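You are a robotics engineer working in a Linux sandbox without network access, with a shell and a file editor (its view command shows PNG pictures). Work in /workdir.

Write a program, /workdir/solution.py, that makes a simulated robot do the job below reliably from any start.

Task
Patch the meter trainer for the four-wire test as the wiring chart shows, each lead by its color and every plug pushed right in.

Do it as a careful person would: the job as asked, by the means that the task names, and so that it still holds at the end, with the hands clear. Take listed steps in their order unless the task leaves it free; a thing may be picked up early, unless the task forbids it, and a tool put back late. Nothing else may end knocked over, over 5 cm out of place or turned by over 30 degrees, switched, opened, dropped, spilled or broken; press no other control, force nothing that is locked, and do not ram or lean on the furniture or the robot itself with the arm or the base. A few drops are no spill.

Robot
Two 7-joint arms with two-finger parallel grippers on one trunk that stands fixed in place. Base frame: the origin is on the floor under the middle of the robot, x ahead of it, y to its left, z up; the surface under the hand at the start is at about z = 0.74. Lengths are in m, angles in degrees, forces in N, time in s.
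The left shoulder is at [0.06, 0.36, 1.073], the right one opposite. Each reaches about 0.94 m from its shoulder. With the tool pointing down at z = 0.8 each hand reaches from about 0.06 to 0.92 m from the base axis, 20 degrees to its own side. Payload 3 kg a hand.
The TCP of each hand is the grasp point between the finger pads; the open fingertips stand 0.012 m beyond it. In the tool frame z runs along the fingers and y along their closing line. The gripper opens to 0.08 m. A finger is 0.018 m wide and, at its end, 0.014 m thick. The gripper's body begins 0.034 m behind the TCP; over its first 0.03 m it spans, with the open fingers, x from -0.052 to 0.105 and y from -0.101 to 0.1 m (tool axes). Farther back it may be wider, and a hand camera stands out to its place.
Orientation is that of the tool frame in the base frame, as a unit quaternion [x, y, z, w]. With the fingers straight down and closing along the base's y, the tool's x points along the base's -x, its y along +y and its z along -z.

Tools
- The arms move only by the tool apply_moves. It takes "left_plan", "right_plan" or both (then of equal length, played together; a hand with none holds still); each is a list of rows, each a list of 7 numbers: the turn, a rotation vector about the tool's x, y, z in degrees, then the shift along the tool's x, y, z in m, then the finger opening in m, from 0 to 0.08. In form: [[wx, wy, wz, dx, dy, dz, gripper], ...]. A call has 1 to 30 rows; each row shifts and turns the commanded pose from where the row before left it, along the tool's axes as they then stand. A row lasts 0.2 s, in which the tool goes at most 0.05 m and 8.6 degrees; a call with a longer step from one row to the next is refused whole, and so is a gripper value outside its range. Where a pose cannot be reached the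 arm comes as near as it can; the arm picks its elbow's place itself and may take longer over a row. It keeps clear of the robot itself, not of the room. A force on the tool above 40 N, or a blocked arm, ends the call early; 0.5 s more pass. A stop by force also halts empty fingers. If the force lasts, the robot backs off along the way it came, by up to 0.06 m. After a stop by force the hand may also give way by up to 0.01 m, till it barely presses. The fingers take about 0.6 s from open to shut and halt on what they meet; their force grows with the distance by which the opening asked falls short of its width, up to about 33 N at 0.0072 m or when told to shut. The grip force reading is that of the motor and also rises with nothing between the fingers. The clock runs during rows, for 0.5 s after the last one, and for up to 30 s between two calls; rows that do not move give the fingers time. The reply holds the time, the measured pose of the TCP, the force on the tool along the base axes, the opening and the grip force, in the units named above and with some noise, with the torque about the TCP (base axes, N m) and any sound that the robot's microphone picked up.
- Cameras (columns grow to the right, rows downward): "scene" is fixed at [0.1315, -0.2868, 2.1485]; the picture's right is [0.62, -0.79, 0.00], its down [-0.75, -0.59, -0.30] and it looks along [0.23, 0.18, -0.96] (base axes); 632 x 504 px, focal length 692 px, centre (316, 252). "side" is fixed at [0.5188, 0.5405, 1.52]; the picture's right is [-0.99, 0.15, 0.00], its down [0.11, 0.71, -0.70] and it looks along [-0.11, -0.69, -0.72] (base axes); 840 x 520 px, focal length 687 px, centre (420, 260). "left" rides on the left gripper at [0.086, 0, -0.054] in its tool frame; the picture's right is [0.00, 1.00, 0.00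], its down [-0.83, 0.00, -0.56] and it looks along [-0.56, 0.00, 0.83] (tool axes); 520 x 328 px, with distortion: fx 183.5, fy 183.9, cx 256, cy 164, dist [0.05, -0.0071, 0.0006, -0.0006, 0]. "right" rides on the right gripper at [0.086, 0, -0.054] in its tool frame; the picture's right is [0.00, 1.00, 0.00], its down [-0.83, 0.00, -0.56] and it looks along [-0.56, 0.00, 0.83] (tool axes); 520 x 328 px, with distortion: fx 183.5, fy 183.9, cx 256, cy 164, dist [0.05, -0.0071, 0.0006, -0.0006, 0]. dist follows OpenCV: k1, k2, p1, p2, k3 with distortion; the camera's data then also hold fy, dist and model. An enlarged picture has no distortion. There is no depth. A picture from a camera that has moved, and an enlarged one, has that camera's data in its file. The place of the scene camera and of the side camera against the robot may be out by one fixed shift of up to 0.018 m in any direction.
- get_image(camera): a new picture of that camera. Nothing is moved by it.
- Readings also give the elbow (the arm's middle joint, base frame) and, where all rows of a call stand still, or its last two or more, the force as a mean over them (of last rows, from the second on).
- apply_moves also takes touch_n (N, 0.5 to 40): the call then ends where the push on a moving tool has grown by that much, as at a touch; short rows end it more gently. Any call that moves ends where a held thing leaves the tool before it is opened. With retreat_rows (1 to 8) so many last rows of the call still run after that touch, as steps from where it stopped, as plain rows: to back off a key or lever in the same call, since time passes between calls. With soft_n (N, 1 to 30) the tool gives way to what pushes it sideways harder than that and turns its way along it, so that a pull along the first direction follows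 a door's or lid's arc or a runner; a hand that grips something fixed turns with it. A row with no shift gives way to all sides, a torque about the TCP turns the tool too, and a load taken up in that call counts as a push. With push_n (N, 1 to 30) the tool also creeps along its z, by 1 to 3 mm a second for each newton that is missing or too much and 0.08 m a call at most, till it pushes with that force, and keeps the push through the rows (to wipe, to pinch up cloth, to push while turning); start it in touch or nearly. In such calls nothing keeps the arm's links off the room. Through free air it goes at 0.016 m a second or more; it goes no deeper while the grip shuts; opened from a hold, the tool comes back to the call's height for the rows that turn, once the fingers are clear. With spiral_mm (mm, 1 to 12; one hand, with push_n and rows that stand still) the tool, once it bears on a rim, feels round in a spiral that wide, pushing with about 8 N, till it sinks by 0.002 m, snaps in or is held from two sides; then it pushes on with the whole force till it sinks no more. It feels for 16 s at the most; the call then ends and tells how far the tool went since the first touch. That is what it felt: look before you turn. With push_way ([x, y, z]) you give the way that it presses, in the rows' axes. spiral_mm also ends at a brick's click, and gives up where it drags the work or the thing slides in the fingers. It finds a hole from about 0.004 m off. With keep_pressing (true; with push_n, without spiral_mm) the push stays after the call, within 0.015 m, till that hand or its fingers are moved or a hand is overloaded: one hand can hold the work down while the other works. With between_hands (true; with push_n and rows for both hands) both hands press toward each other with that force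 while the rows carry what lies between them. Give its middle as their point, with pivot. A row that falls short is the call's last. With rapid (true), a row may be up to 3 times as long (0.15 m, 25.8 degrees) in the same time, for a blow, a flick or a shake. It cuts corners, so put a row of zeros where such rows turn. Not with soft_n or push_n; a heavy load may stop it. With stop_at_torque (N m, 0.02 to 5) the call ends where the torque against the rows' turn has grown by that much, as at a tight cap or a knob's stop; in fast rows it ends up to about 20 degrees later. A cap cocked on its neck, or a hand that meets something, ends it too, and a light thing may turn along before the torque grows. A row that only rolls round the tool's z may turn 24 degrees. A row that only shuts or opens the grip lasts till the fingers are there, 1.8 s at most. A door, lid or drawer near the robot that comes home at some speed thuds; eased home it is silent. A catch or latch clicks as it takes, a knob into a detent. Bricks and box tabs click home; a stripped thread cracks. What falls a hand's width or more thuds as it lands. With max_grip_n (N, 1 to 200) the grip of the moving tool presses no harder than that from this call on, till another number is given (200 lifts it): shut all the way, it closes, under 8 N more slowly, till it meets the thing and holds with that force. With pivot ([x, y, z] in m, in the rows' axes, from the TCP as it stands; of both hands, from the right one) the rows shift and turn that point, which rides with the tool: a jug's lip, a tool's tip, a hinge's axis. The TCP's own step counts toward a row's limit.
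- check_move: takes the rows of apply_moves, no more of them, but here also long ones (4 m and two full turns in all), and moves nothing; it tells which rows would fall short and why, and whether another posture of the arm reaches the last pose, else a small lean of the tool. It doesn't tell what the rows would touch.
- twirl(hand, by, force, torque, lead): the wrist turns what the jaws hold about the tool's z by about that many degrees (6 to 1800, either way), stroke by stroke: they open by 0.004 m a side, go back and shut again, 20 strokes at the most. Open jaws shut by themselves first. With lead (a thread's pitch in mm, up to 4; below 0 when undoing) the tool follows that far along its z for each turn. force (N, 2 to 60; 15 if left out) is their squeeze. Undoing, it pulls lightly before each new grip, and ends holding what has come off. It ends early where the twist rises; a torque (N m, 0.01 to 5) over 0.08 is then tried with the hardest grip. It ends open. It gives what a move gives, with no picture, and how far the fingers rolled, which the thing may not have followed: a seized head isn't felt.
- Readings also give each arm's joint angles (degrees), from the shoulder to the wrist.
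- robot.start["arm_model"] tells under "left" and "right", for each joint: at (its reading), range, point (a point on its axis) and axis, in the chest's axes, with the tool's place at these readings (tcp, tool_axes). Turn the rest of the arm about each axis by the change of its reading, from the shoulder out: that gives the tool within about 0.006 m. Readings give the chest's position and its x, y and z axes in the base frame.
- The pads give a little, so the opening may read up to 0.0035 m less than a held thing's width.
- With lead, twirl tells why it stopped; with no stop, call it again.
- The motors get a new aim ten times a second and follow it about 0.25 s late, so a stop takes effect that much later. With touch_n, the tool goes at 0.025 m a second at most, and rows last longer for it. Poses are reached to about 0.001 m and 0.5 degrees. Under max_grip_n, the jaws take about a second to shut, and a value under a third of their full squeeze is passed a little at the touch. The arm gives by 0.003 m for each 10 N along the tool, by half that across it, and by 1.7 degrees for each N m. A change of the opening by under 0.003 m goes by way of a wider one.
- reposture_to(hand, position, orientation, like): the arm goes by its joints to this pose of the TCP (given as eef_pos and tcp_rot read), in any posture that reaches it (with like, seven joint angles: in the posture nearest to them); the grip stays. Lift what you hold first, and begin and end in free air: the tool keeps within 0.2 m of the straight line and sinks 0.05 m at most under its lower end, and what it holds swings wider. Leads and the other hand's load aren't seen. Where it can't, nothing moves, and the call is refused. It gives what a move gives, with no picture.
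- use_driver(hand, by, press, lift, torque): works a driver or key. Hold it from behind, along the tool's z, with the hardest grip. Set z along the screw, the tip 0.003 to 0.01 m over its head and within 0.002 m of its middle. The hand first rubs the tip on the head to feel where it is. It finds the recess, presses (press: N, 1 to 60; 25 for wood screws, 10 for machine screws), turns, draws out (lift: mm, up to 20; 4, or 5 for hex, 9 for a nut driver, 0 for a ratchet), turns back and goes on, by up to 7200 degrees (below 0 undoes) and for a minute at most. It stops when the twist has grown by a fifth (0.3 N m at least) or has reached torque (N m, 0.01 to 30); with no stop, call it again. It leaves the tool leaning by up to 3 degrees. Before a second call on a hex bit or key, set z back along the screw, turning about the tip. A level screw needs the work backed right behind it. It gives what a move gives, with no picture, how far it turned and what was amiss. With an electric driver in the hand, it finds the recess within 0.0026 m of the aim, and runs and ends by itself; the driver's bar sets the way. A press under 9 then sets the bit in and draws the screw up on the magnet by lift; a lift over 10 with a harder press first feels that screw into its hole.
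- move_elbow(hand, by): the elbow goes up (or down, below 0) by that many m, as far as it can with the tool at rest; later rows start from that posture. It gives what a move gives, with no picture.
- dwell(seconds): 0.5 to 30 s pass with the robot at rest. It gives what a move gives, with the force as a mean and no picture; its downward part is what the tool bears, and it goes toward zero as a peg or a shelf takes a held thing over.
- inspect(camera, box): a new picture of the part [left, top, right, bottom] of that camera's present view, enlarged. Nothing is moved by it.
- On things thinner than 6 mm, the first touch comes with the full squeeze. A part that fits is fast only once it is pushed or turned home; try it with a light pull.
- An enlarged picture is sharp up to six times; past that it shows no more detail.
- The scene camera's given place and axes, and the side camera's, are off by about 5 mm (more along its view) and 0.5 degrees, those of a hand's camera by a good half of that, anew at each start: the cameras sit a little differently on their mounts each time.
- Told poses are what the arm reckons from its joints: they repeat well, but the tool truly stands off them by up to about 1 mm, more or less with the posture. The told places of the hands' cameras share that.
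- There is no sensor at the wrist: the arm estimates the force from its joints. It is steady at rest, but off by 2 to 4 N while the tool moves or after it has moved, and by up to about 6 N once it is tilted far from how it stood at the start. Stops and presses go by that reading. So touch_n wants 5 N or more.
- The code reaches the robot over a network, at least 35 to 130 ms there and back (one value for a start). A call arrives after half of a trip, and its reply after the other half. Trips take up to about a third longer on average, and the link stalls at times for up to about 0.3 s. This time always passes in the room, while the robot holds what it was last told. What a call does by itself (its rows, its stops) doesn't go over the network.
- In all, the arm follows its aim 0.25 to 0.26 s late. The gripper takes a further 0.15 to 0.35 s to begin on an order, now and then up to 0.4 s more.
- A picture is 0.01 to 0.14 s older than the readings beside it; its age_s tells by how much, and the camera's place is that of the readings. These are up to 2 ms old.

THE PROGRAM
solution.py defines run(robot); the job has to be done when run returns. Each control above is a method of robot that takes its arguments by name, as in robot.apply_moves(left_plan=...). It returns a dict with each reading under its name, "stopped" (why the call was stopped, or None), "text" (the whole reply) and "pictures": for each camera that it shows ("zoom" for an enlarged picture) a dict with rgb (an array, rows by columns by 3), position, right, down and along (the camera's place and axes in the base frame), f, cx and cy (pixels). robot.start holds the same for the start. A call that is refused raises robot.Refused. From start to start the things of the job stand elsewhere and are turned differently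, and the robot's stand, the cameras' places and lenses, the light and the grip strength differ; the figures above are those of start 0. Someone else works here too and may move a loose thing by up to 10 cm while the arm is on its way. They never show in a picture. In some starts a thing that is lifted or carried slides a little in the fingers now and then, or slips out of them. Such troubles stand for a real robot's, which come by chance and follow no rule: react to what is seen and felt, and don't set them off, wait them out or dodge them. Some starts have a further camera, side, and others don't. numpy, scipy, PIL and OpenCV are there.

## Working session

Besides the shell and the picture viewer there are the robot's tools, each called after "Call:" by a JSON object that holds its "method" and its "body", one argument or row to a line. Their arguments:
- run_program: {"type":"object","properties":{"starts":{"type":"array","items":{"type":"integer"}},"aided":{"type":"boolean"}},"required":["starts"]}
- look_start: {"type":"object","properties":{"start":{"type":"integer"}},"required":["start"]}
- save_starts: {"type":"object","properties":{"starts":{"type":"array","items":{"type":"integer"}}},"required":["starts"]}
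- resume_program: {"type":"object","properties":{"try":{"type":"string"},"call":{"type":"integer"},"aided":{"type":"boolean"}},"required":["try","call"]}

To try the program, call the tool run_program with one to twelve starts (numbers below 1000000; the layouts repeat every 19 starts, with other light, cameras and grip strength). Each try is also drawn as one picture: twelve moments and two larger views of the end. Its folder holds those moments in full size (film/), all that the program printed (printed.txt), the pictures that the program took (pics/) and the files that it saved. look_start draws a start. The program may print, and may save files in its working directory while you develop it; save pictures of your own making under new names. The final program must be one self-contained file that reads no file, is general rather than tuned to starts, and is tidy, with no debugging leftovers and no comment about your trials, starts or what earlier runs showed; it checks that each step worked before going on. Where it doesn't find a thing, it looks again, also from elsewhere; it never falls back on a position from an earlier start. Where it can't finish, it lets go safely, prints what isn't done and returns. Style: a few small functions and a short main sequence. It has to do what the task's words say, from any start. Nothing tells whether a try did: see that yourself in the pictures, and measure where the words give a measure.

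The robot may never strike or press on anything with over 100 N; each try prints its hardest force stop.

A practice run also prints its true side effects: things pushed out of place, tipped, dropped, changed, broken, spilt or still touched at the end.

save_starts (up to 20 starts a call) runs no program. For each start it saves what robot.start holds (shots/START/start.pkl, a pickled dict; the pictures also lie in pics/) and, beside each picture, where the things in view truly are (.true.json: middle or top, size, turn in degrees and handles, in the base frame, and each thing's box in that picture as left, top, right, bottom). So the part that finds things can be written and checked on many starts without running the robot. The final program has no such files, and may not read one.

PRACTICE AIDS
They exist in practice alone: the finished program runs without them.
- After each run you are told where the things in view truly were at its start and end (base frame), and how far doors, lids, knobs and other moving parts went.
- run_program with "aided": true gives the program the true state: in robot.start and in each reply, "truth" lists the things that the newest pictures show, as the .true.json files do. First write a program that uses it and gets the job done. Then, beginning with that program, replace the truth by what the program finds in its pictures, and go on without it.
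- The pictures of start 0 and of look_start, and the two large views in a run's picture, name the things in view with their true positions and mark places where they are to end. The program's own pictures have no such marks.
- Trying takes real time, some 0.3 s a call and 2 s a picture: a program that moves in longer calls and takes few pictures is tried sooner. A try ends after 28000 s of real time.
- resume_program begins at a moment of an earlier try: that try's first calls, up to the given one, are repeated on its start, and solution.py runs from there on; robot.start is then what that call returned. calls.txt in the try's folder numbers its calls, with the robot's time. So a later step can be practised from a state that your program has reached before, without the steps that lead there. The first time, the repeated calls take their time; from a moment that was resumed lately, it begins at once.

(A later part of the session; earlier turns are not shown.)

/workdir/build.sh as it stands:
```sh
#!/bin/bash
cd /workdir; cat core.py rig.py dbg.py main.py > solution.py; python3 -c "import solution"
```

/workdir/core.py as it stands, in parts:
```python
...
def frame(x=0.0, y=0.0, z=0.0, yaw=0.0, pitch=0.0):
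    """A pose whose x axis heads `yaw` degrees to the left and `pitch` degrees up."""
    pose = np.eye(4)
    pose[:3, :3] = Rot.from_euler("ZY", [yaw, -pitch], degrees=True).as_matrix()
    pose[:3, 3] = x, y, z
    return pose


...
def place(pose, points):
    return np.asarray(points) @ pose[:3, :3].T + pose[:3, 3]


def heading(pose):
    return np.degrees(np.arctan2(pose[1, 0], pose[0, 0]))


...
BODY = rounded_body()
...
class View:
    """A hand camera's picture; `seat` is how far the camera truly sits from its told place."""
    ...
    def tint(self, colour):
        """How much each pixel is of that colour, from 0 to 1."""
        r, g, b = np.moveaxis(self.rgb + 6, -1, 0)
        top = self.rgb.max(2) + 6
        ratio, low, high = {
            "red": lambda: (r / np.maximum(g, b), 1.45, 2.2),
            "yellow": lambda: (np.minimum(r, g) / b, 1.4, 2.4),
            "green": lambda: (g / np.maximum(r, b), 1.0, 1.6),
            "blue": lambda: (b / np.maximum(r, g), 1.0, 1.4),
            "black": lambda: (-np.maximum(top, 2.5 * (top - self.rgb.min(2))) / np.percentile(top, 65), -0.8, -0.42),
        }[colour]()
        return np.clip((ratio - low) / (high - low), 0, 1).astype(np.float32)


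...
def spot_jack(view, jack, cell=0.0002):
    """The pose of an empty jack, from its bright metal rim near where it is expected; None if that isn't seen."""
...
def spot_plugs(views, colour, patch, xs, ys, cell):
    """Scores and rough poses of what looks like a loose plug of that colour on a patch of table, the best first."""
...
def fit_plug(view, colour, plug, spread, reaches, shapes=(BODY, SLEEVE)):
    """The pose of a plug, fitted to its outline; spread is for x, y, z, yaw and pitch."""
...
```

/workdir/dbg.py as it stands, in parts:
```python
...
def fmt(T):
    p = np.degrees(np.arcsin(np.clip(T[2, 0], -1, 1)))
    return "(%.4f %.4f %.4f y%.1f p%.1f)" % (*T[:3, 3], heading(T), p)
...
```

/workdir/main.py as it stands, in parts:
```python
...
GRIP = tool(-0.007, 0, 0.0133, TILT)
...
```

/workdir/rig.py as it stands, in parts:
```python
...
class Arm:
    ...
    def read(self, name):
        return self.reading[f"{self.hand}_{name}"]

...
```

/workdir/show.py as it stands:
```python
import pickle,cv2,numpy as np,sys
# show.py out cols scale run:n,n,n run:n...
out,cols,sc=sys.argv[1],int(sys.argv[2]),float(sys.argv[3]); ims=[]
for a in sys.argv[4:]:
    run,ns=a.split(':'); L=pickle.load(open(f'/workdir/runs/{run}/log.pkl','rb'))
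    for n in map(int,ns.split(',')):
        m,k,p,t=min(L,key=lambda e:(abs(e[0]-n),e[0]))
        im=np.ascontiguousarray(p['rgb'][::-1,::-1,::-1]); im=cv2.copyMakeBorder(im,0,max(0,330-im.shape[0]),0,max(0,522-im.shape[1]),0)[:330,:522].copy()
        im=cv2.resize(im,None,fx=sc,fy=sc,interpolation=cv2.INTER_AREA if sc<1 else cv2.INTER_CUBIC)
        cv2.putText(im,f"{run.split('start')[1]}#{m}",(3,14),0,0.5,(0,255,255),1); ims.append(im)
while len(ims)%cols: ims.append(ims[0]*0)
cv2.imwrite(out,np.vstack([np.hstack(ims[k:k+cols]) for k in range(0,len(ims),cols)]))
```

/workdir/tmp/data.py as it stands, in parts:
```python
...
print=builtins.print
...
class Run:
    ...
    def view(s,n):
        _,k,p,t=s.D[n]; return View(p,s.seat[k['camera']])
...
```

View /workdir/tmp/a.png

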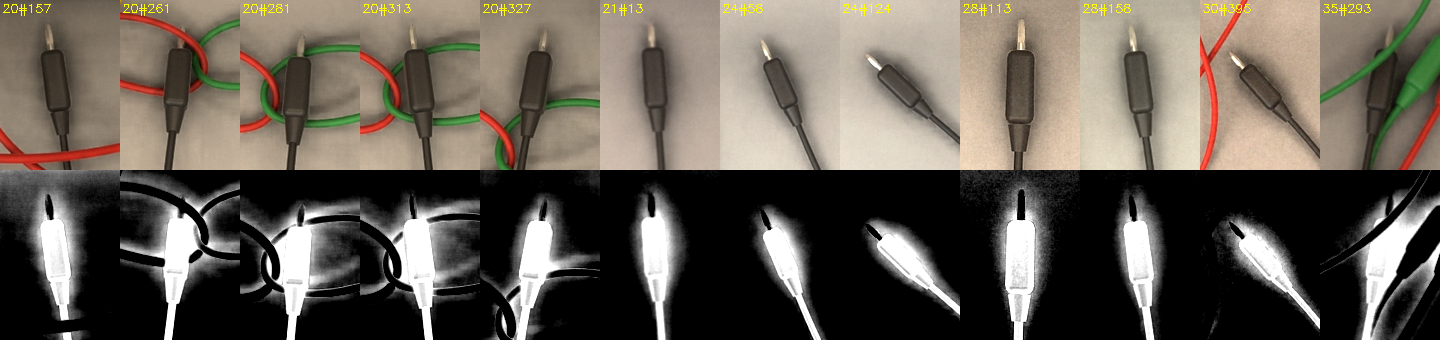

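```bash
cd /workdir; python3 - <<'E'
s=open('core.py').read()
s=s.replace("return np.clip((ratio - low) / (high - low), 0, 1).astype(np.float32)","return np.clip((ratio - low) / (high - low), 0, 1.7 if colour == \"black\" else 1).astype(np.float32)")
open('core.py','w').write(s)
E
./build.sh; cd tmp; cat > o7.py <<'E'
from data import *
import time
C=pickle.load(open('hover.pkl','rb'))
def measure2(view, colour, rough):
    found=spot_plugs([view], colour, rough, (-0.025, 0.025), (-0.025, 0.025), 0.001)[:2]
    fits=[]
    for sc,plug in found:
        for lift in (0,0.02):
            p=plug.copy(); p[:3,3]+=(view.at-p[:3,3])*lift/(view.at[2]-p[2,3])
            fits.append(fit_plug(view, colour, p, [0.005, 0.005, 0.003, 10, 4], (8, 5, 3, 3))+(sc,lift))
    return max(fits,key=lambda f:f[1]-3*f[3],default=(None,0,0,0))
t0=time.time()
for st,k,col,pic,seat,rough,true in C:
    v=View(pic,seat); p,sh,sc,lift=measure2(v,col,rough)
    if p is None: print(st,k,col,'none'); continue
    e=1000*(p[:3,3]-true['centre']); dy=(heading(p)-true['yaw']-90+180)%360-180
    if col=='black' or sh<0.74 or np.abs(e).max()>2.5 or true['centre'][2]>0.7465:
        print(st,k,col[:3],'sc %.2f sh %.2f'%(sc,sh),np.round(e,1),'yaw %.0f'%dy,'z %.0f'%(1000*(true['centre'][2]-0.746)),'tilt',true['tilt'],fmt(p).split()[-1],lift)
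print((time.time()-t0)/len(C))
E
python3 o7.py
```

```text
20 36 red sc 1.31 sh 0.77 [ 0.8  0.5 -0.5] yaw -179 z 2 tilt 90 p-0.1) 0
20 102 gre sc 0.94 sh 0.66 [ 2.4 -0.1 -8.2] yaw -179 z 11 tilt 103 p-0.1) 0
20 116 gre sc 1.26 sh 0.46 [24.2 -2.7 -8.5] yaw -128 z 10 tilt 107 p-0.2) 0
20 135 gre sc 1.31 sh 0.77 [ 0.4 -0.3 -1.8] yaw 180 z 1 tilt 87 p-0.7) 0
20 157 bla sc 1.07 sh 0.48 [-12.8  -3.   -0.2] yaw -172 z 0 tilt 90 p0.2) 0
20 164 yel sc 1.31 sh 0.77 [0.2 0.3 2.9] yaw 0 z 0 tilt 90 p-1.1) 0
20 186 gre sc 0.75 sh 0.44 [ 0.8 -0.3 -0.5] yaw 1 z 0 tilt 90 p0.7) 0
20 200 gre sc 1.25 sh 0.78 [ 0.5  0.  -0.8] yaw -1 z 2 tilt 90 p-0.4) 0
20 239 yel sc 1.31 sh 0.78 [-0.6  0.1  2.6] yaw -0 z 0 tilt 90 p-0.7) 0
20 261 bla sc 1.18 sh 0.62 [ 2.8 -0.  -2. ] yaw -1 z 3 tilt 76 p-6.6) 0
20 281 bla sc 1.12 sh 0.60 [ 2.6  1.  13.4] yaw 2 z 6 tilt 75 p-5.1) 0.02
20 313 bla sc 1.14 sh 0.70 [  3.   -0.3 -10.2] yaw 0 z 8 tilt 84 p-8.6) 0
20 327 bla sc 1.18 sh 0.73 [ 1.4  0.4 -1.3] yaw -2 z 3 tilt 81 p-0.2) 0
21 13 bla sc 1.21 sh 0.90 [ 0.6  0.2 -5.3] yaw -1 z 0 tilt 90 p-9.2) 0
21 142 red sc 1.31 sh 0.67 [  0.2  -1.1 -10.6] yaw -0 z 34 tilt 90 p-1.4) 0.02
21 154 red sc 1.31 sh 0.77 [ 1.7 -0.2 -6.6] yaw -162 z 34 tilt 89 p-2.5) 0.02
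21 211 red sc 1.31 sh 0.69 [ 1.  -0.5 -9.3] yaw 1 z 33 tilt 91 p-3.0) 0.02
21 257 blu sc 1.31 sh 0.77 [ 1.1  0.9 -5.5] yaw -1 z 34 tilt 91 p-2.8) 0.02
21 268 blu sc 1.31 sh 0.78 [ 0.8  0.1 -5.4] yaw -0 z 34 tilt 90 p-1.9) 0.02
21 293 blu sc 1.30 sh 0.78 [0.7 0.2 1.2] yaw 0 z 1 tilt 90 p-1.0) 0
21 369 gre sc 1.31 sh 0.73 [ 1.1  0.4 -5.1] yaw 0 z 34 tilt 91 p0.6) 0.02
24 58 bla sc 1.16 sh 0.86 [ 2.  -0.8 -3.5] yaw -1 z 0 tilt 90 p-8.7) 0
24 124 bla sc 1.13 sh 0.88 [ 2.2 -0.9 -5.7] yaw -1 z 0 tilt 90 p-12.7) 0
28 13 blu sc 1.31 sh 0.78 [ 0.5 -0.2 -2.5] yaw 0 z 0 tilt 90 p-0.9) 0
28 35 gre sc 1.31 sh 0.79 [ 1.   0.5 -3.2] yaw -0 z 0 tilt 90 p-0.7) 0
28 63 gre sc 1.27 sh 0.78 [ 0.1  0.2 -3.4] yaw -1 z 1 tilt 85 p-0.4) 0
28 91 gre sc 1.31 sh 0.79 [ 0.7  0.5 -3.6] yaw 1 z 1 tilt 86 p0.1) 0
28 113 bla sc 1.21 sh 0.74 [1.5 0.8 0.9] yaw 1 z 0 tilt 90 p-6.4) 0
28 158 bla sc 1.29 sh 0.89 [ 0.7 -0.1 -4.9] yaw 0 z 0 tilt 90 p-9.0) 0
28 232 red sc 1.31 sh 0.78 [ 0.9  0.6 -3.1] yaw -146 z 5 tilt 75 p-1.5) 0
28 270 red sc 1.31 sh 0.78 [ 0.4 -0.5 -2.4] yaw 180 z 2 tilt 78 p-0.7) 0
28 293 gre sc 1.31 sh 0.77 [ 0.6  0.2 -3.9] yaw -180 z 1 tilt 93 p-0.5) 0
30 87 blu sc 1.31 sh 0.77 [ 1.3 -0.3 -4.7] yaw 0 z 34 tilt 89 p-2.8) 0.02
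30 186 blu sc 1.31 sh 0.72 [ 1.2  0.8 -8.1] yaw 0 z 34 tilt 89 p-2.6) 0.02
30 211 blu sc 1.31 sh 0.71 [ 1.6 -0.  -4.1] yaw 0 z 3 tilt 74 p-0.2) 0
30 244 blu sc 1.31 sh 0.71 [ 0.5  0.1 -0.6] yaw 2 z 2 tilt 90 p0.4) 0
30 344 blu sc 1.31 sh 0.78 [ 1.7  0.1 -4.7] yaw -0 z 34 tilt 90 p-2.3) 0.02
30 355 gre sc 1.31 sh 0.70 [ 1.7  0.1 -8.7] yaw 0 z 34 tilt 89 p-2.0) 0.02
30 366 gre sc 1.31 sh 0.71 [ 1.9  0.3 -7.9] yaw 1 z 33 tilt 91 p-1.1) 0.02
30 377 gre sc 1.31 sh 0.77 [ 1.4  0.4 -2.9] yaw -180 z 0 tilt 90 p0.7) 0
30 395 bla sc 1.07 sh 0.74 [ 1.8 -0.6 -2.1] yaw -1 z 0 tilt 90 p0.7) 0
30 453 red sc 1.31 sh 0.69 [ 2.2  0.2 -8.7] yaw 2 z 34 tilt 91 p-1.9) 0.02
35 55 gre sc 1.31 sh 0.77 [ 1.3 -0.8 -2.8] yaw -0 z 0 tilt 90 p0.9) 0
35 111 gre sc 1.31 sh 0.80 [ 1.  -1.  -2.8] yaw 180 z 0 tilt 91 p0.3) 0
35 152 yel sc 1.31 sh 0.78 [-0.4 -0.2  2.7] yaw 1 z 0 tilt 90 p-1.1) 0
35 202 yel sc 1.31 sh 0.69 [ 0.9  1.  -7.8] yaw 1 z 34 tilt 90 p-2.6) 0.02
35 244 yel sc 1.15 sh 0.65 [ 0.6  0.7 -0.1] yaw 116 z 3 tilt 78 p-0.9) 0
35 258 yel sc 1.14 sh 0.32 [-7.8  4.5 -2.3] yaw 103 z 3 tilt 80 p0.3) 0
35 272 yel sc 1.26 sh 0.31 [-3.3  5.  16.4] yaw 140 z 4 tilt 77 p-0.3) 0.02
35 293 bla sc 0.78 sh 0.34 [-23.1   0.7   0.3] yaw -166 z 0 tilt 88 p0.0) 0
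35 300 yel sc 1.03 sh 0.40 [-7.6  2.6 19. ] yaw 83 z 2 tilt 80 p-1.2) 0.02
35 342 bla sc 1.15 sh 0.59 [ 0.8 -0.4 -2.7] yaw -2 z 0 tilt 90 p-1.2) 0
0.20872187320096994
```

```bash
cd /workdir/tmp; cat > o8.py <<'E'
from data import *
import time
C=pickle.load(open('held.pkl','rb'))
def fit_held(view,colour,tcp):
    nominal=tcp@inv(GRIP)
    fits=[]
    for x,z,p in [(0,0,0)]+list(itertools.product((-0.004,0.004,0.012),(-0.003,0.002,0.006),(-12,0,12))):
        pl,sh=fit_plug(view,colour,nominal@frame(x,0,z,0,p),[0.002,0.0005,0.001,1,2],(10,5,3),[BODY])
        fits.append((sh-(0.15 if (x,z,p)!=(0,0,0) else 0),sh,pl))
    return max(fits,key=lambda f:f[0]),fits[0]
E=[]
for st,k,col,pic,seat,tcp,true,jack in C:
    v=View(pic,seat); (_,sh,p),(_,sh0,p0)=fit_held(v,col,tcp); nom=tcp@inv(GRIP)
    seen,sc=spot_jack(v,jack); dj=seen[2,3]-0.7797
    tp=true['tilt']-90; tz=true['centre'][2]+0.027*np.sin(np.radians(tp))
    tip=lambda q:1000*(place(q,(0.027,0,0))[2]-tz)
    E.append((tip(p)-1000*dj,tip(nom),tip(nom)-1000*dj))
    if sh0<0.5 or p is not p0 or abs(E[-1][0])>1.3:
        print(st,k,col[:3],'sh %.2f/%.2f'%(sh0,sh),'true x%.0f z%.0f p%d'%(1000*(true['centre'][0]-nom[0,3]),1000*(true['centre'][2]-nom[2,3]),tp),'est x%.0f z%.1f'%tuple(1000*(inv(nom)@p)[[0,2],3]),fmt(p).split()[-1],'tip %.1f nom %.1f jack %.1f %.2f'%(tip(p),tip(nom),1000*dj,sc))
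E=np.array(E); print(len(E),np.median(E,0),np.median(np.abs(E),0))
E
python3 o8.py; cd ..; python3 show.py tmp/a.png 4 0.72 016_start20:124,208,269,289 016_start28:240,278 016_start30:219,252 016_start21:186,301,21 016_start35:63
```

```text
20 22 red sh 0.83/0.83 true x0 z1 p1 est x3 z0.1 p-2.1) tip -2.3 nom -1.2 jack -0.2 0.89
20 66 blu sh 0.81/0.81 true x1 z0 p1 est x4 z-0.9 p-2.5) tip -2.9 nom -0.7 jack 0.0 0.91
20 88 blu sh 0.85/0.85 true x1 z-0 p0 est x4 z-0.5 p-2.6) tip -1.6 nom 0.1 jack 0.0 0.88
20 124 gre sh 0.15/0.40 true x13 z10 p18 est x12 z8.5 p12.9) tip -3.9 nom -18.5 jack -0.4 0.29
20 208 gre sh 0.52/0.71 true x4 z1 p0 est x9 z-3.2 p-13.8) tip -10.2 nom -0.6 jack -0.4 0.88
20 269 bla sh 0.21/0.75 true x17 z2 p4 est x21 z0.4 p-1.8) tip -4.5 nom -4.0 jack 0.0 0.89
20 289 bla sh 0.08/0.52 true x20 z5 p-2 est x13 z6.8 p-10.4) tip -2.6 nom -4.5 jack 0.6 0.89
21 65 red sh 0.85/0.85 true x1 z0 p3 est x5 z0.5 p2.1) tip -0.2 nom -1.6 jack 1.2 0.93
21 301 blu sh 0.48/0.48 true x1 z-0 p-1 est x3 z0.4 p-1.2) tip 0.4 nom 0.7 jack 1.4 0.89
24 66 bla sh 0.73/0.90 true x-1 z0 p1 est x5 z-2.9 p-12.4) tip -9.3 nom -0.7 jack 1.2 0.90
28 240 red sh 0.31/0.67 true x3 z5 p3 est x8 z0.5 p-11.0) tip -10.6 nom -5.8 jack 0.6 0.87
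28 278 red sh 0.31/0.73 true x1 z1 p-6 est x5 z0.3 p-10.8) tip -2.6 nom 2.1 jack 0.8 0.91
30 107 red sh 0.58/0.77 true x-1 z3 p4 est x4 z-2.3 p-12.8) tip -13.0 nom -4.8 jack -0.4 0.86
30 131 blu sh 0.81/0.81 true x0 z1 p4 est x4 z0.1 p3.4) tip -1.2 nom -2.9 jack 0.4 0.91
30 219 blu sh 0.19/0.44 true x-1 z4 p-14 est x-3 z5.8 p-10.4) tip 3.9 nom 2.8 jack 0.4 0.45
30 224 blu sh 0.19/0.48 true x-1 z4 p-14 est x5 z6.1 p-3.6) tip 6.6 nom 2.0 jack 0.2 0.62
30 229 blu sh 0.19/0.50 true x-1 z4 p-14 est x5 z4.5 p-10.6) tip 1.6 nom 1.8 jack 0.4 0.52
30 252 blu sh 0.40/0.62 true x-1 z3 p-1 est x3 z-0.8 p-14.7) tip -9.9 nom -2.4 jack 0.2 0.93
30 403 bla sh 0.60/0.83 true x-0 z1 p0 est x6 z-3.3 p-12.4) tip -10.2 nom -1.3 jack 0.2 0.90
53 [-1.00167786 -0.6109451  -0.92182827] [1.04281266 0.82748541 1.40229176]
```

View /workdir/tmp/a.png

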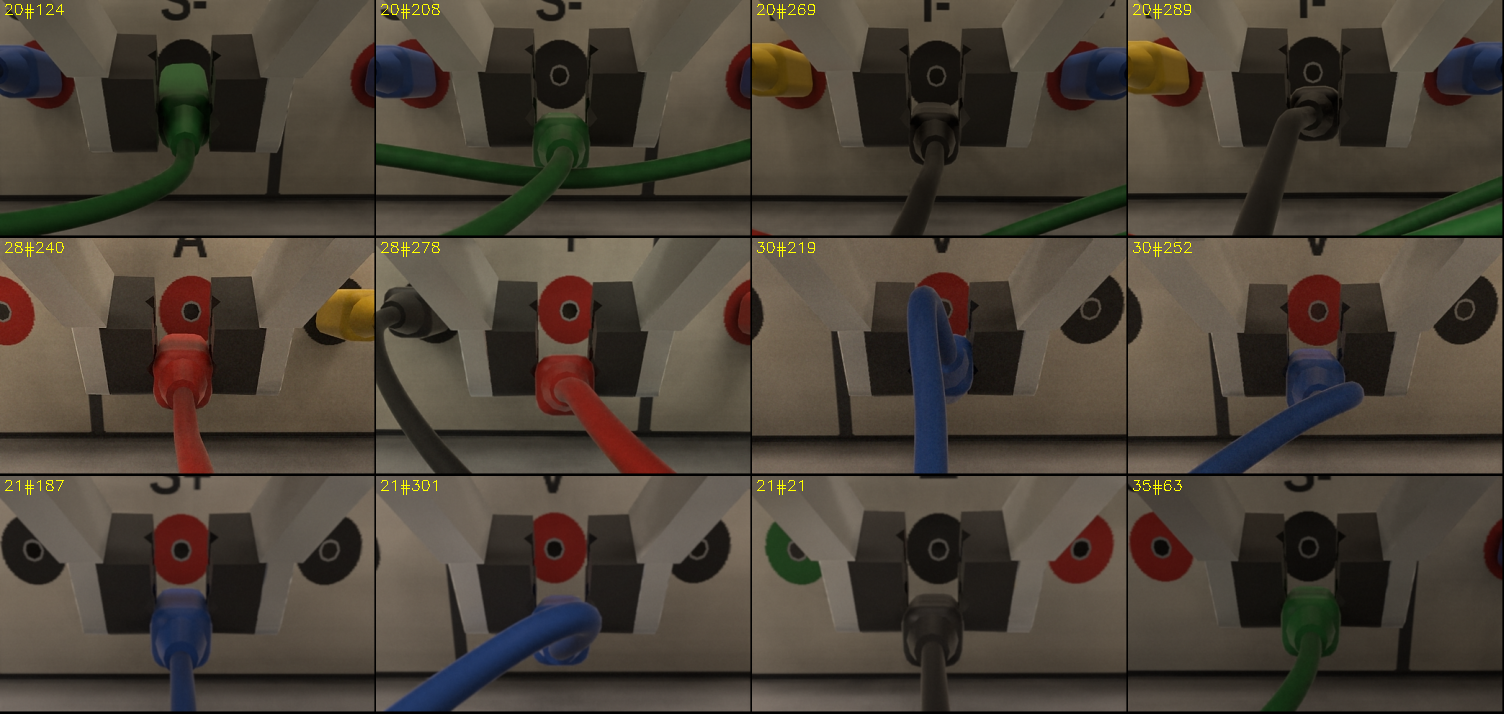

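```bash
cd /workdir; ls; wc -l core.py rig.py main.py dbg.py; cat core.py
```

```text
build.sh
core.py
dbg.py
dig.py
lib0.py
main.py
mont.py
pics
pr.sh
rig.py
runs
shots
show.py
solution.py
start0
tmp
vis.py
  308 core.py
   83 rig.py
  364 main.py
   40 dbg.py
  795 total
"""Patch the meter trainer for the four-wire test, plug by plug, guided by the hand cameras."""
import functools
import itertools

import cv2
import numpy as np
from numpy.linalg import inv
from scipy.optimize import least_squares
from scipy.spatial.transform import Rotation as Rot

# The panel's jacks from left to right: distance from the first one, and the ring's colour.
JACKS = {
    "SUPPLY GND": (0.0, "green"), "SUPPLY -": (0.0430, "black"), "SUPPLY +": (0.0853, "red"),
    "AMMETER A": (0.1427, "red"), "AMMETER COM": (0.1858, "black"),
    "RESISTOR I+": (0.2491, "red"), "RESISTOR I-": (0.2934, "black"),
    "RESISTOR S+": (0.3375, "red"), "RESISTOR S-": (0.3815, "black"),
    "VOLTMETER V": (0.4440, "red"), "VOLTMETER COM": (0.4870, "black"),
}
CHART = {
    "black": ("SUPPLY -", "RESISTOR I-"),
    "red": ("SUPPLY +", "AMMETER A"),
    "yellow": ("AMMETER COM", "RESISTOR I+"),
    "blue": ("RESISTOR S+", "VOLTMETER V"),
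    "green": ("RESISTOR S-", "VOLTMETER COM"),
}
HANDS = {"left": 1, "right": -1}
TABLE_Z, JACK_HEIGHT, RING_RADIUS, RIM_RADIUS = 0.74, 0.0395, 0.0095, 0.0025
PLUG_HALF, PLUG_FRONT, PLUG_REAR, PIN_TIP = 0.006, 0.013, -0.017, 0.027
TILT = 30
SEAT_SPREAD = np.array([0.003, 0.003, 0.005, 1e-4, 1e-4, 0.005])


# ---------------------------------------------------------------- geometry

def frame(x=0.0, y=0.0, z=0.0, yaw=0.0, pitch=0.0):
    """A pose whose x axis heads `yaw` degrees to the left and `pitch` degrees up."""
    pose = np.eye(4)
    pose[:3, :3] = Rot.from_euler("ZY", [yaw, -pitch], degrees=True).as_matrix()
    pose[:3, 3] = x, y, z
    return pose


def tool(x=0.0, y=0.0, z=0.0, tilt=0.0):
    """A tool pose with the fingers down and `tilt` degrees forward, and the camera behind them."""
    return frame(x, y, z, pitch=tilt) @ np.diag([-1.0, 1, -1, 1])


def up(pose, height):
    return frame(z=height) @ pose


def place(pose, points):
    return np.asarray(points) @ pose[:3, :3].T + pose[:3, 3]


def heading(pose):
    return np.degrees(np.arctan2(pose[1, 0], pose[0, 0]))


def box(xs, ys, zs):
    return np.array(list(itertools.product(xs, ys, zs)))


def ring(radius, count=32):
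    a = np.linspace(0, 2 * np.pi, count, endpoint=False)
    return radius * np.stack([0 * a, np.cos(a), np.sin(a)], 1)


def rounded_body(r=0.003):
    corners = box((PLUG_REAR + r, PLUG_FRONT - r), (r - PLUG_HALF, PLUG_HALF - r), (r - PLUG_HALF, PLUG_HALF - r))
    ways = box(*[(0, 1, 2)] * 3)[1:]
    ways = ways / np.linalg.norm(ways, axis=1, keepdims=True)
    return np.vstack([c + r * ways * np.sign(c) for c in corners])


BODY = rounded_body()
SLEEVE = np.vstack([ring(0.0046, 12) + [PLUG_REAR, 0, 0], ring(0.0028, 12) + [-0.027, 0, 0]])
PAD = np.array([(-8.4, 0, -5.7), (-8.4, 7.8, -5.7), (9, 0, -5.7), (9, 9, -5.7), (9, 0, 9), (9, 8.7, 9), (8.3, 0, 10.8),
                (8.3, 7.5, 10.8), (6.5, 0, 11.5), (6.5, 7.5, 11.5), (-8.4, 0, 9), (-5.9, 0, 11.5)]) / 1000


# ---------------------------------------------------------------- pictures

class View:
    """A hand camera's picture; `seat` is how far the camera truly sits from its told place."""

    def __init__(self, pic, seat=np.zeros(6)):
        self.pic, self.rgb = pic, pic["rgb"].astype(np.float32)
        self.told = np.eye(4)
        self.told[:3] = np.column_stack([pic[k] for k in ("right", "down", "along", "position")])
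        self.tint = functools.cache(self.tint)
        self.reseat(seat)

    def reseat(self, seat):
        self.at = place(self.told, seat[:3])
        self.axes = self.told[:3, :3] @ Rot.from_rotvec(seat[3:]).as_matrix()
        return self

    def pixels(self, points):
        pic, c = self.pic, (points - self.at) @ self.axes
        x, y = np.moveaxis(c[..., :2] / np.maximum(c[..., 2:], 1e-3), -1, 0)
        k1, k2, p1, p2 = pic.get("dist", np.zeros(4))[:4]
        r = np.minimum(x * x + y * y, 4.0)
        k = 1 + k1 * r + k2 * r * r
        u = x * k + 2 * p1 * x * y + p2 * (r + 2 * x * x)
        v = y * k + 2 * p2 * x * y + p1 * (r + 2 * y * y)
        return np.stack([pic["cx"] + pic["f"] * u, pic["cy"] + pic.get("fy", pic["f"]) * v], -1) - 0.5

    def tint(self, colour):
        """How much each pixel is of that colour, from 0 to 1."""
        r, g, b = np.moveaxis(self.rgb + 6, -1, 0)
        top = self.rgb.max(2) + 6
        ratio, low, high = {
            "red": lambda: (r / np.maximum(g, b), 1.45, 2.2),
            "yellow": lambda: (np.minimum(r, g) / b, 1.4, 2.4),
            "green": lambda: (g / np.maximum(r, b), 1.0, 1.6),
            "blue": lambda: (b / np.maximum(r, g), 1.0, 1.4),
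            "black": lambda: (-np.maximum(top, 2.5 * (top - self.rgb.min(2))) / np.percentile(top, 65), -0.8, -0.42),
        }[colour]()
        return np.clip((ratio - low) / (high - low), 0, 1.7 if colour == "black" else 1).astype(np.float32)


def sample(image, pixels):
    """The image at a 2-d array of pixels; NaN outside of it."""
    return cv2.remap(image, np.clip(pixels, -9, 9999).astype(np.float32), None, cv2.INTER_LINEAR,
                     borderValue=(np.nan,) * 3)


def outline(pixels, count):
    """Evenly spread points on the convex outline of some pixels, and the outward normals there."""
    hull = cv2.convexHull(pixels.astype(np.float32))[:, 0].astype(float)
    side = np.roll(hull, -1, 0) - hull
    length = np.linalg.norm(side, axis=1)
    ends = np.cumsum(length)
    s = (np.arange(count) + 0.5) / count * ends[-1]
    i = np.searchsorted(ends, s)
    way = side[i] / length[i, None]
    return hull[i] + way * (s - ends[i] + length[i])[:, None], way[:, ::-1] * [1, -1]


def edges(tint, pixels, reach, count):
    """Where the tint drops near the outline of the pixels: outward normals, and distances along them."""
    on, normal = outline(pixels, count)
    steps = np.arange(-reach - 2, reach + 2.1, 0.5)
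    line = on[:, None] + steps[:, None] * normal[:, None]
    profile = sum(sample(tint, line + k * normal[:, None, ::-1] * [1, -1]) for k in (-1, 0, 1)) / 3
    drop = np.nan_to_num(profile[:, :-6] - profile[:, 6:])
    best = 1 + np.argmax((drop * (1 - 0.5 * (steps[3:-3] / (reach + 1)) ** 2))[:, 1:-1], 1)
    window = np.take_along_axis(drop, np.clip(best[:, None] + np.arange(-3, 4), 0, drop.shape[1] - 1), 1)
    weight = np.maximum(window - 0.5 * window[:, 3:4], 0) + 1e-9
    offset = steps[best + 3] + 0.5 * weight @ np.arange(-3, 4) / weight.sum(1)
    clear = window[:, 3] > 0.2
    return normal[clear], (np.sum(on * normal, 1) + offset)[clear]


def fit_outlines(parts, guess, spread, reaches, count=48):
    """Fit x so that the convex parts(x), pairs of a tint and pixels, lie on the edges of their tints.

    Returns x and the share of the outlines that lies on an edge.
    """
    x = guess = np.array(guess, float)
    spread = np.array(spread, float)

    def misses(x):
        return np.concatenate([(pixels @ normal.T).max(0) - far for (_, pixels), (normal, far) in zip(parts(x), found)])

    def residuals(x):
        miss = misses(x)
        return np.r_[miss / (1 + (miss / max(0.8, reach / 4)) ** 2) ** 0.4, (x - guess) / spread]

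    for reach in reaches:
        found = [edges(tint, pixels, reach, count) for tint, pixels in parts(x)]
        x = least_squares(residuals, x, x_scale=spread, max_nfev=20).x
    return x, np.sum(np.abs(misses(x)) < 1.3) / (count * len(found))


def plan_view(views, colour, grid):
    """The tint at each point of a grid, as a mean over the views that show it."""
    seen = np.array([sample(view.tint(colour), view.pixels(grid)) for view in views])
    return np.nansum(seen, 0) / np.maximum(np.isfinite(seen).sum(0), 1)


def grid_of(pose, xs, ys, cell):
    x, y = np.meshgrid(np.arange(*xs, cell), np.arange(*ys, cell), indexing="ij")
    return place(pose, np.stack([x, y, 0 * x], -1))


def match(pattern, yaws, cell):
    """For each cell, the best score of a turned pattern of (map, x, y, weight) and the yaw that gives it."""
    best, best_yaw = -np.inf, 0
    for yaw in yaws:
        shifts = np.rint(place(frame(yaw=yaw), [(x, y, 0) for _, x, y, _ in pattern])[:, :2] / cell).astype(int)
        score = sum(weight * np.roll(plan, -shift, (0, 1)) for (plan, _, _, weight), shift in zip(pattern, shifts))
        best, best_yaw = np.maximum(best, score), np.where(score > best, yaw, best_yaw)
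    return best, best_yaw


def seat_camera(pic, mount, opening):
    """How far the camera sits from its told place, from where it shows the two finger pads."""
    view = View(pic)
    dark = view.tint("black")
    pads = [place(view.told @ mount, (PAD + [0, opening / 2, 0]) * [1, side, 1]) for side in (1, -1)]

    def parts(seat):
        return [(dark, view.reseat(seat).pixels(pad)) for pad in pads]

    guesses = [(0, y, z, 0, 0, 0) for y in (-0.003, 0.003) for z in (-0.004, 0.004)]
    return max((fit_outlines(parts, g, SEAT_SPREAD, (20, 10, 5, 3)) for g in guesses), key=lambda fit: fit[1])


def spot_panel(views, cell=0.0025):
    """The rough pose of the panel: its origin at the first jack, x into it. Also how well the rings match."""
    grid = grid_of(frame(z=TABLE_Z + JACK_HEIGHT), (0.3, 1.1), (-0.9, 0.9), cell)
    plans = {c: cv2.blur(plan_view(views, c, grid), (3, 3)) for c in ("red", "black", "green")}
    pattern = [(plans[c], 0, -s + dy, w / len(JACKS)) for s, c in JACKS.values()
               for dy, w in ((0, 1), (0.02, -0.5), (-0.02, -0.5))]
    score, yaws = match(pattern, np.arange(-40, 40.1, 1), cell)
    best = np.unravel_index(score.argmax(), score.shape)
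    return frame(*grid[best], yaws[best]), score[best]


def fit_panel(views, panel, spread, reaches):
    """The pose of the panel, fitted to the rings that the views show."""
    rings = []
    for view in views:
        tints = {c: view.tint(c) for c in ("red", "black", "green")}
        for s, colour in JACKS.values():
            points = ring(RING_RADIUS) - [0, s, 0]
            if np.isfinite(sample(tints[colour], view.pixels(place(panel, points))[None])).mean() > 0.4:
                rings.append((view, tints[colour], points))
    if not rings:
        return panel, 0.0
    middle = np.mean([points.mean(0) for _, _, points in rings], 0)

    def pose(x):
        return panel @ frame(*middle) @ frame(*x) @ frame(*-middle)

    def parts(x):
        moved = pose(x)
        return [(tint, view.pixels(place(moved, points))) for view, tint, points in rings]

    x, share = fit_outlines(parts, np.zeros(4), spread, reaches, 24)
    return pose(x), share


def spot_jack(view, jack, cell=0.0002):
    """The pose of an empty jack, from its bright metal rim near where it is expected; None if that isn't seen."""
    grid = grid_of(jack @ frame(pitch=90), (-0.009, 0.009), (-0.009, 0.009), cell)
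    patch = np.nan_to_num(sample(view.rgb.min(2), view.pixels(grid)))
    radius = cell * np.hypot(*np.mgrid[-18:19, -18:19])
    rim = np.exp(-((radius - RIM_RADIUS) / 0.0004) ** 2).astype(np.float32)
    score = cv2.matchTemplate(patch, rim, cv2.TM_CCOEFF_NORMED)
    best = np.unravel_index(score.argmax(), score.shape)
    return frame(*grid[best[0] + 18, best[1] + 18], heading(jack)), score[best]


def spot_plugs(views, colour, patch, xs, ys, cell):
    """Scores and rough poses of what looks like a loose plug of that colour on a patch of table, the best first."""
    rim = round(0.05 / cell)
    grid = grid_of(patch, *np.add([xs, ys], [-0.05, 0.05]), cell)
    plan = np.clip(2.5 * plan_view(views, colour, grid + [0, 0, 0.002]) - 0.85, 0, 1)
    near = cv2.dilate(plan, np.ones((2 * round(0.003 / cell) + 1,) * 2))
    body = [(plan, x, y, 1 / 18) for x in np.linspace(-0.015, 0.011, 6) for y in (-0.004, 0, 0.004)]
    flanks = [(plan, x, y, -1 / 18) for x in np.linspace(-0.014, 0.010, 6) for y in (-0.011, 0.011)]
    front = [(plan, 0.018, 0, -0.1)] + [(near, x, 0, -0.12) for x in (0.023, 0.029, 0.036)]
    tail = [(plan, -0.022, 0, 0.1)] + [(near, x, 0, 0.07) for x in (-0.032, -0.04, -0.048)]
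    waist = [(plan, x, y, -0.05) for x in (-0.027, -0.034, -0.042) for y in (-0.005, 0.005)]
    score, yaws = match(body + flanks + front + tail + waist, range(-180, 180, 10), cell)
    grid, score, yaws = (a[rim:-rim, rim:-rim] for a in (grid, score, yaws))
    found = []
    while score.max() > 0.55 and len(found) < 5:
        best = np.unravel_index(score.argmax(), score.shape)
        found.append((score[best], frame(*grid[best], heading(patch) + yaws[best])))
        for along in np.arange(-0.03, 0.021, 0.005):
            score[np.linalg.norm(grid - place(found[-1][1], (along, 0, 0)), axis=2) < 0.009] = 0
    return found


def clutter(views, grid, colours=CHART):
    """How much each point of the grid is taken up by leads of these colours."""
    return np.clip(2.5 * np.max([plan_view(views, c, grid) for c in colours], 0) - 0.85, 0, 1)


def spot_cable(view, colour, table, near, cell=0.001):
    """The pose of a stretch of that cable close to `near` that the fingers can take on its own; None if there is none."""
    grid = grid_of(frame(*near, heading(table)), (-0.12, 0.12), (-0.12, 0.12), cell)
    own, any_lead = clutter([view], grid, [colour]), clutter([view], grid)
    line = [(own, x, 0, 1 / 7) for x in np.linspace(-0.012, 0.012, 7)]
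    room = [(any_lead, x, side * y, -1 / 15) for x in (-0.009, 0, 0.009) for side in (1, -1)
            for y in np.linspace(0.006, 0.026, 6)]
    score, yaws = match(line + room, range(-90, 90, 10), cell)
    depth = -place(inv(table), grid)[..., 0]
    score[(depth < 0.055 + 0.08 * np.abs(np.sin(np.radians(yaws)))) | (depth > 0.3)] = 0
    far = np.linalg.norm(grid - near, axis=2)
    best = np.unravel_index(np.where((score > 0.3) & (far < 0.09), score - 10 * far, -9).argmax(), far.shape)
    print("cable", round(float(score[best]), 2), round(far[best], 3), yaws[best])  # DBG
    return frame(*grid[best], heading(table) + yaws[best]) if score[best] > 0.3 and far[best] < 0.09 else None


def fit_plug(view, colour, plug, spread, reaches, shapes=(BODY, SLEEVE)):
    """The pose of a plug, fitted to its outline; spread is for x, y, z, yaw and pitch."""
    tint = view.tint(colour)

    def parts(x):
        return [(tint, view.pixels(place(plug @ frame(*x), shape))) for shape in shapes]

    x, share = fit_outlines(parts, np.zeros(5), spread, reaches)
    return plug @ frame(*x), share
```

```bash
cd /workdir; cat rig.py; cat dbg.py; cat build.sh; cat pr.sh; cat dig.py; cat show.py
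```

```text
# ---------------------------------------------------------------- the arms

class Arm:
    """One arm with its gripper and camera."""

    def __init__(self, robot, hand):
        self.robot, self.hand, self.side = robot, hand, HANDS[hand]
        self.reading = robot.start
        self.aim, self.opening = self.pose(), 0.08
        self.mount = inv(View(robot.start["pictures"][hand]).told) @ self.aim
        self.seat = np.zeros(6)

    def read(self, name):
        return self.reading[f"{self.hand}_{name}"]

    def pose(self):
        pose = frame(*self.read("eef_pos"))
        pose[:3, :3] = Rot.from_quat(self.read("tcp_rot")).as_matrix()
        return pose

    def rows(self, goals, step):
        """Rows that lead in straight lines through the goals."""
        rows, start = [], self.aim
        for goal in goals:
            turn = Rot.from_matrix(start[:3, :3].T @ goal[:3, :3]).as_rotvec(degrees=True)
            shift = start[:3, :3].T @ (goal[:3, 3] - start[:3, 3])
            count = int(max(np.linalg.norm(shift) / step, np.linalg.norm(turn) / (175 * step))) + 1
            for i in range(count):
                along = Rot.from_rotvec(-turn * i / count, degrees=True).apply(shift / count)
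                rows.append([*map(float, turn / count), *map(float, along), self.opening])
            start = goal
        return rows

    def play(self, rows, **options):
        self.reading = self.robot.apply_moves(**{self.hand + "_plan": rows}, **options)
        self.aim = self.pose()
        return not self.reading["stopped"]

    def move(self, *goals, step=0.049, **options):
        """Go through the goals; tells whether the last one was reached."""
        rows = self.rows(goals, step)
        done = all(self.play(rows[i:i + 30], **options) for i in range(0, len(rows), 30))
        off = inv(goals[-1]) @ self.aim
        return done and np.linalg.norm(off[:3, 3]) < 0.005 and Rot.from_matrix(off[:3, :3]).magnitude() < np.radians(3)

    def reaches(self, *goals):
        return "fall short" not in self.robot.check_move(**{self.hand + "_plan": self.rows(goals, 10)})["text"]

    def straighten(self):
        """Bring the elbow back on top, high over the table."""
        goal = tool(0.45, 0.3 * self.side, 1.0)
        self.move(up(self.aim, max(0, 0.95 - self.aim[2, 3])), goal)
        try:
            self.reading = self.robot.reposture_to(hand=self.hand, position=goal[:3, 3].tolist(), orientation=[0, 1, 0, 0],
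                                                   like=self.robot.start[self.hand + "_joint angles"])
        except self.robot.Refused:
            return False
        self.aim = self.pose()
        return True

    def grip(self, opening, **options):
        self.opening = opening
        return self.play([[0, 0, 0, 0, 0, 0, opening]] * 2, **options)

    def look(self, points=None):
        """A new view, enlarged to take in just the points if some are given."""
        if points is None:
            return View(self.robot.get_image(camera=self.hand)["pictures"][self.hand], self.seat)
        view = View(self.robot.start["pictures"][self.hand])
        view.told = self.pose() @ inv(self.mount)
        size = view.rgb.shape[1::-1]
        pixels = view.reseat(self.seat).pixels(points)
        low = np.clip(pixels.min(0), 0, np.subtract(size, 40))
        high = np.clip(pixels.max(0), low + 40, size)
        reply = self.robot.inspect(camera=self.hand, box=[int(v) for v in (*low, *high)])
        return View(reply["pictures"]["zoom"], self.seat)

    def calibrate(self):
        view = self.look(place(self.pose(), box((-0.016, 0.016), (-0.06, 0.06), (-0.012, 0.018))))
        self.seat, share = seat_camera(view.pic, self.mount, self.read("width"))
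        return share


# ---- debugging aids (not part of the final program)
import pickle as _pk, time as _time
LOG = []
_out = open('dbg.txt', 'w') if __name__ != 'solution' and __name__ != '__main__' else None
_print = print
def print(*a):
    _print(*a, file=_out, flush=True)
def fmt(T):
    p = np.degrees(np.arcsin(np.clip(T[2, 0], -1, 1)))
    return "(%.4f %.4f %.4f y%.1f p%.1f)" % (*T[:3, 3], heading(T), p)
class Spy:
    def __init__(self, robot):
        self._r = robot; self.start = robot.start; self.Refused = robot.Refused; self.truth = []; self.n = 0
    def __getattr__(self, name):
        f = getattr(self._r, name)
        def call(**k):
            r = f(**k); self.n += 1
            if r.get("truth"):
                t = r["truth"]; self.truth = t["things"] if isinstance(t, dict) else t
            if name in ("get_image", "inspect"):
                LOG.append((self.n, k, next(iter(r["pictures"].values())), r.get("truth")))
            elif name == "check_move":
                "fall short" in r["text"] and print("   #%d check: %s" % (self.n, r["text"][:300].replace("\n", " | ")))
            else:
                h = k.get("hand") or ("left" if "left_plan" in k else "right")
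                extra = [l for l in r["text"].split("\n") if not l.startswith(("left", "right", "chest", "time"))]
                opts = {a: b for a, b in k.items() if "plan" not in a and a != "push_way"}
                print("   #%d t%.0f %s %s %s F%s w%s J%s %s %s" % (self.n, r["time"], name[:5], h[0], r[h + "_eef_pos"], r[h + "_contact_force"], r[h + "_width"],
                      np.round(r[h + "_joint angles"]).astype(int).tolist(), opts or "", " | ".join(extra)[:260]))
            return r
        return call
    def true_plug(self, colour, near):
        T = [t for t in self.truth if t["name"] == colour + " banana plug"]
        if not T: return None
        t = min(T, key=lambda t: np.linalg.norm(np.array(t["centre"]) - near))
        return t["centre"], (t["yaw"] + 270) % 360 - 180, t["tilt"]
def save_log():
    _pk.dump(LOG, open("log.pkl", "wb"))
#!/bin/bash
cd /workdir; cat core.py rig.py dbg.py main.py > solution.py; python3 -c "import solution"
#!/bin/bash
# pr.sh run [width] [from] [to]: compact print
d=/workdir/runs/$1
sed 's/stops so far: [0-9]*, the hardest at [0-9]* N//; s/stopped in row \([0-9]*\).*changed by as much.*/TOUCH\1/; s/; the commanded pose.*//; s/ apply / /; s/ p-\?0.0)/)/g' $d/dbg.txt | ( [ -n "$J" ] && cat || sed 's/ J\[[^]]*\]//' ) | awk -v a="${3:-0}" -v b="${4:-99999}" '{ if (match($0,/#[0-9]+/)) n=substr($0,RSTART+1,RLENGTH-1)+0; if (n>=a && n<=b) print }' | cut -c1-${2:-170}
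import sys,re
# dig.py run... : one line per attempt
for run in sys.argv[1:]:
    print('==',run); cur=None; n=0
    def flush():
        cur and print(' '.join(cur)[:230])
    for l in open(f'/workdir/runs/{run}/dbg.txt'):
        m=re.match(r'\s+#(\d+)',l)
        if m:
            n=int(m.group(1))
            if cur is None: continue
            if 'check:' in l: cur.append('~'); continue
            if 'repos' in l: cur.append('REP'); continue
            if 'changed by as much' in l and 'snap' not in l: cur.append('T%s'%re.search(r"touch_n': (\d+)",l).group(1))
            elif 'left the' in l or 'slipped' in l or 'lost' in l: cur.append('LOST')
            elif 'stopped' in l and 'snap' not in l: cur.append('STOP#%d'%n)
            if 'snap' in l: cur.append('snap')
            if 'thud' in l: cur.append('thud')
            w=float(re.search(r' w([\d.e-]+)',l).group(1))
            if 0.0015<w<0.0195 and abs(w-lw)>0.0012: cur.append('w%.1f'%(1000*w))
            lw=w
            continue
        t=l.split()
        if t[0]=='-----':
            flush(); cur=['#%d'%n,t[2][:3],t[4],'(%s)'%t[-1],t[8]]; lw=0
        elif cur is None: continue
        elif t[0]=='plug': cur.append('fit%s'%t[7])
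        elif t[0]=='landing': cur.append('L'+re.sub(r'\s+',',',l[l.index('[')+1:l.index(']')].strip()).replace('0.0','.0'))
        elif t[0]=='held': cur.append('held[%.1f %.1f %s]%s'%(1000*float(t[1][1:]),1000*float(t[3]),t[5][:-1],t[6]))
        elif t[0]=='depth': cur.append('d'+t[1])
        elif t[0]=='seat': cur.append('seat%.1f/%s'%(-1000*float(t[3][1:]),t[8]))
        elif t[0]=='cable': cur.append('cable'+t[1]+'/'+t[2])
        elif t[0]=='draw': cur.append('DRAW')
        elif t[0]=='DONE': cur.append('OK')
        elif t[0]=='END': flush(); cur=None; print(l.strip())
    flush()
import pickle,cv2,numpy as np,sys
# show.py out cols scale run:n,n,n run:n...
out,cols,sc=sys.argv[1],int(sys.argv[2]),float(sys.argv[3]); ims=[]
for a in sys.argv[4:]:
    run,ns=a.split(':'); L=pickle.load(open(f'/workdir/runs/{run}/log.pkl','rb'))
    for n in map(int,ns.split(',')):
        m,k,p,t=min(L,key=lambda e:(abs(e[0]-n),e[0]))
        im=np.ascontiguousarray(p['rgb'][::-1,::-1,::-1]); im=cv2.copyMakeBorder(im,0,max(0,330-im.shape[0]),0,max(0,522-im.shape[1]),0)[:330,:522].copy()
        im=cv2.resize(im,None,fx=sc,fy=sc,interpolation=cv2.INTER_AREA if sc<1 else cv2.INTER_CUBIC)
        cv2.putText(im,f"{run.split('start')[1]}#{m}",(3,14),0,0.5,(0,255,255),1); ims.append(im)
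while len(ims)%cols: ims.append(ims[0]*0)
cv2.imwrite(out,np.vstack([np.hstack(ims[k:k+cols]) for k in range(0,len(ims),cols)]))
```

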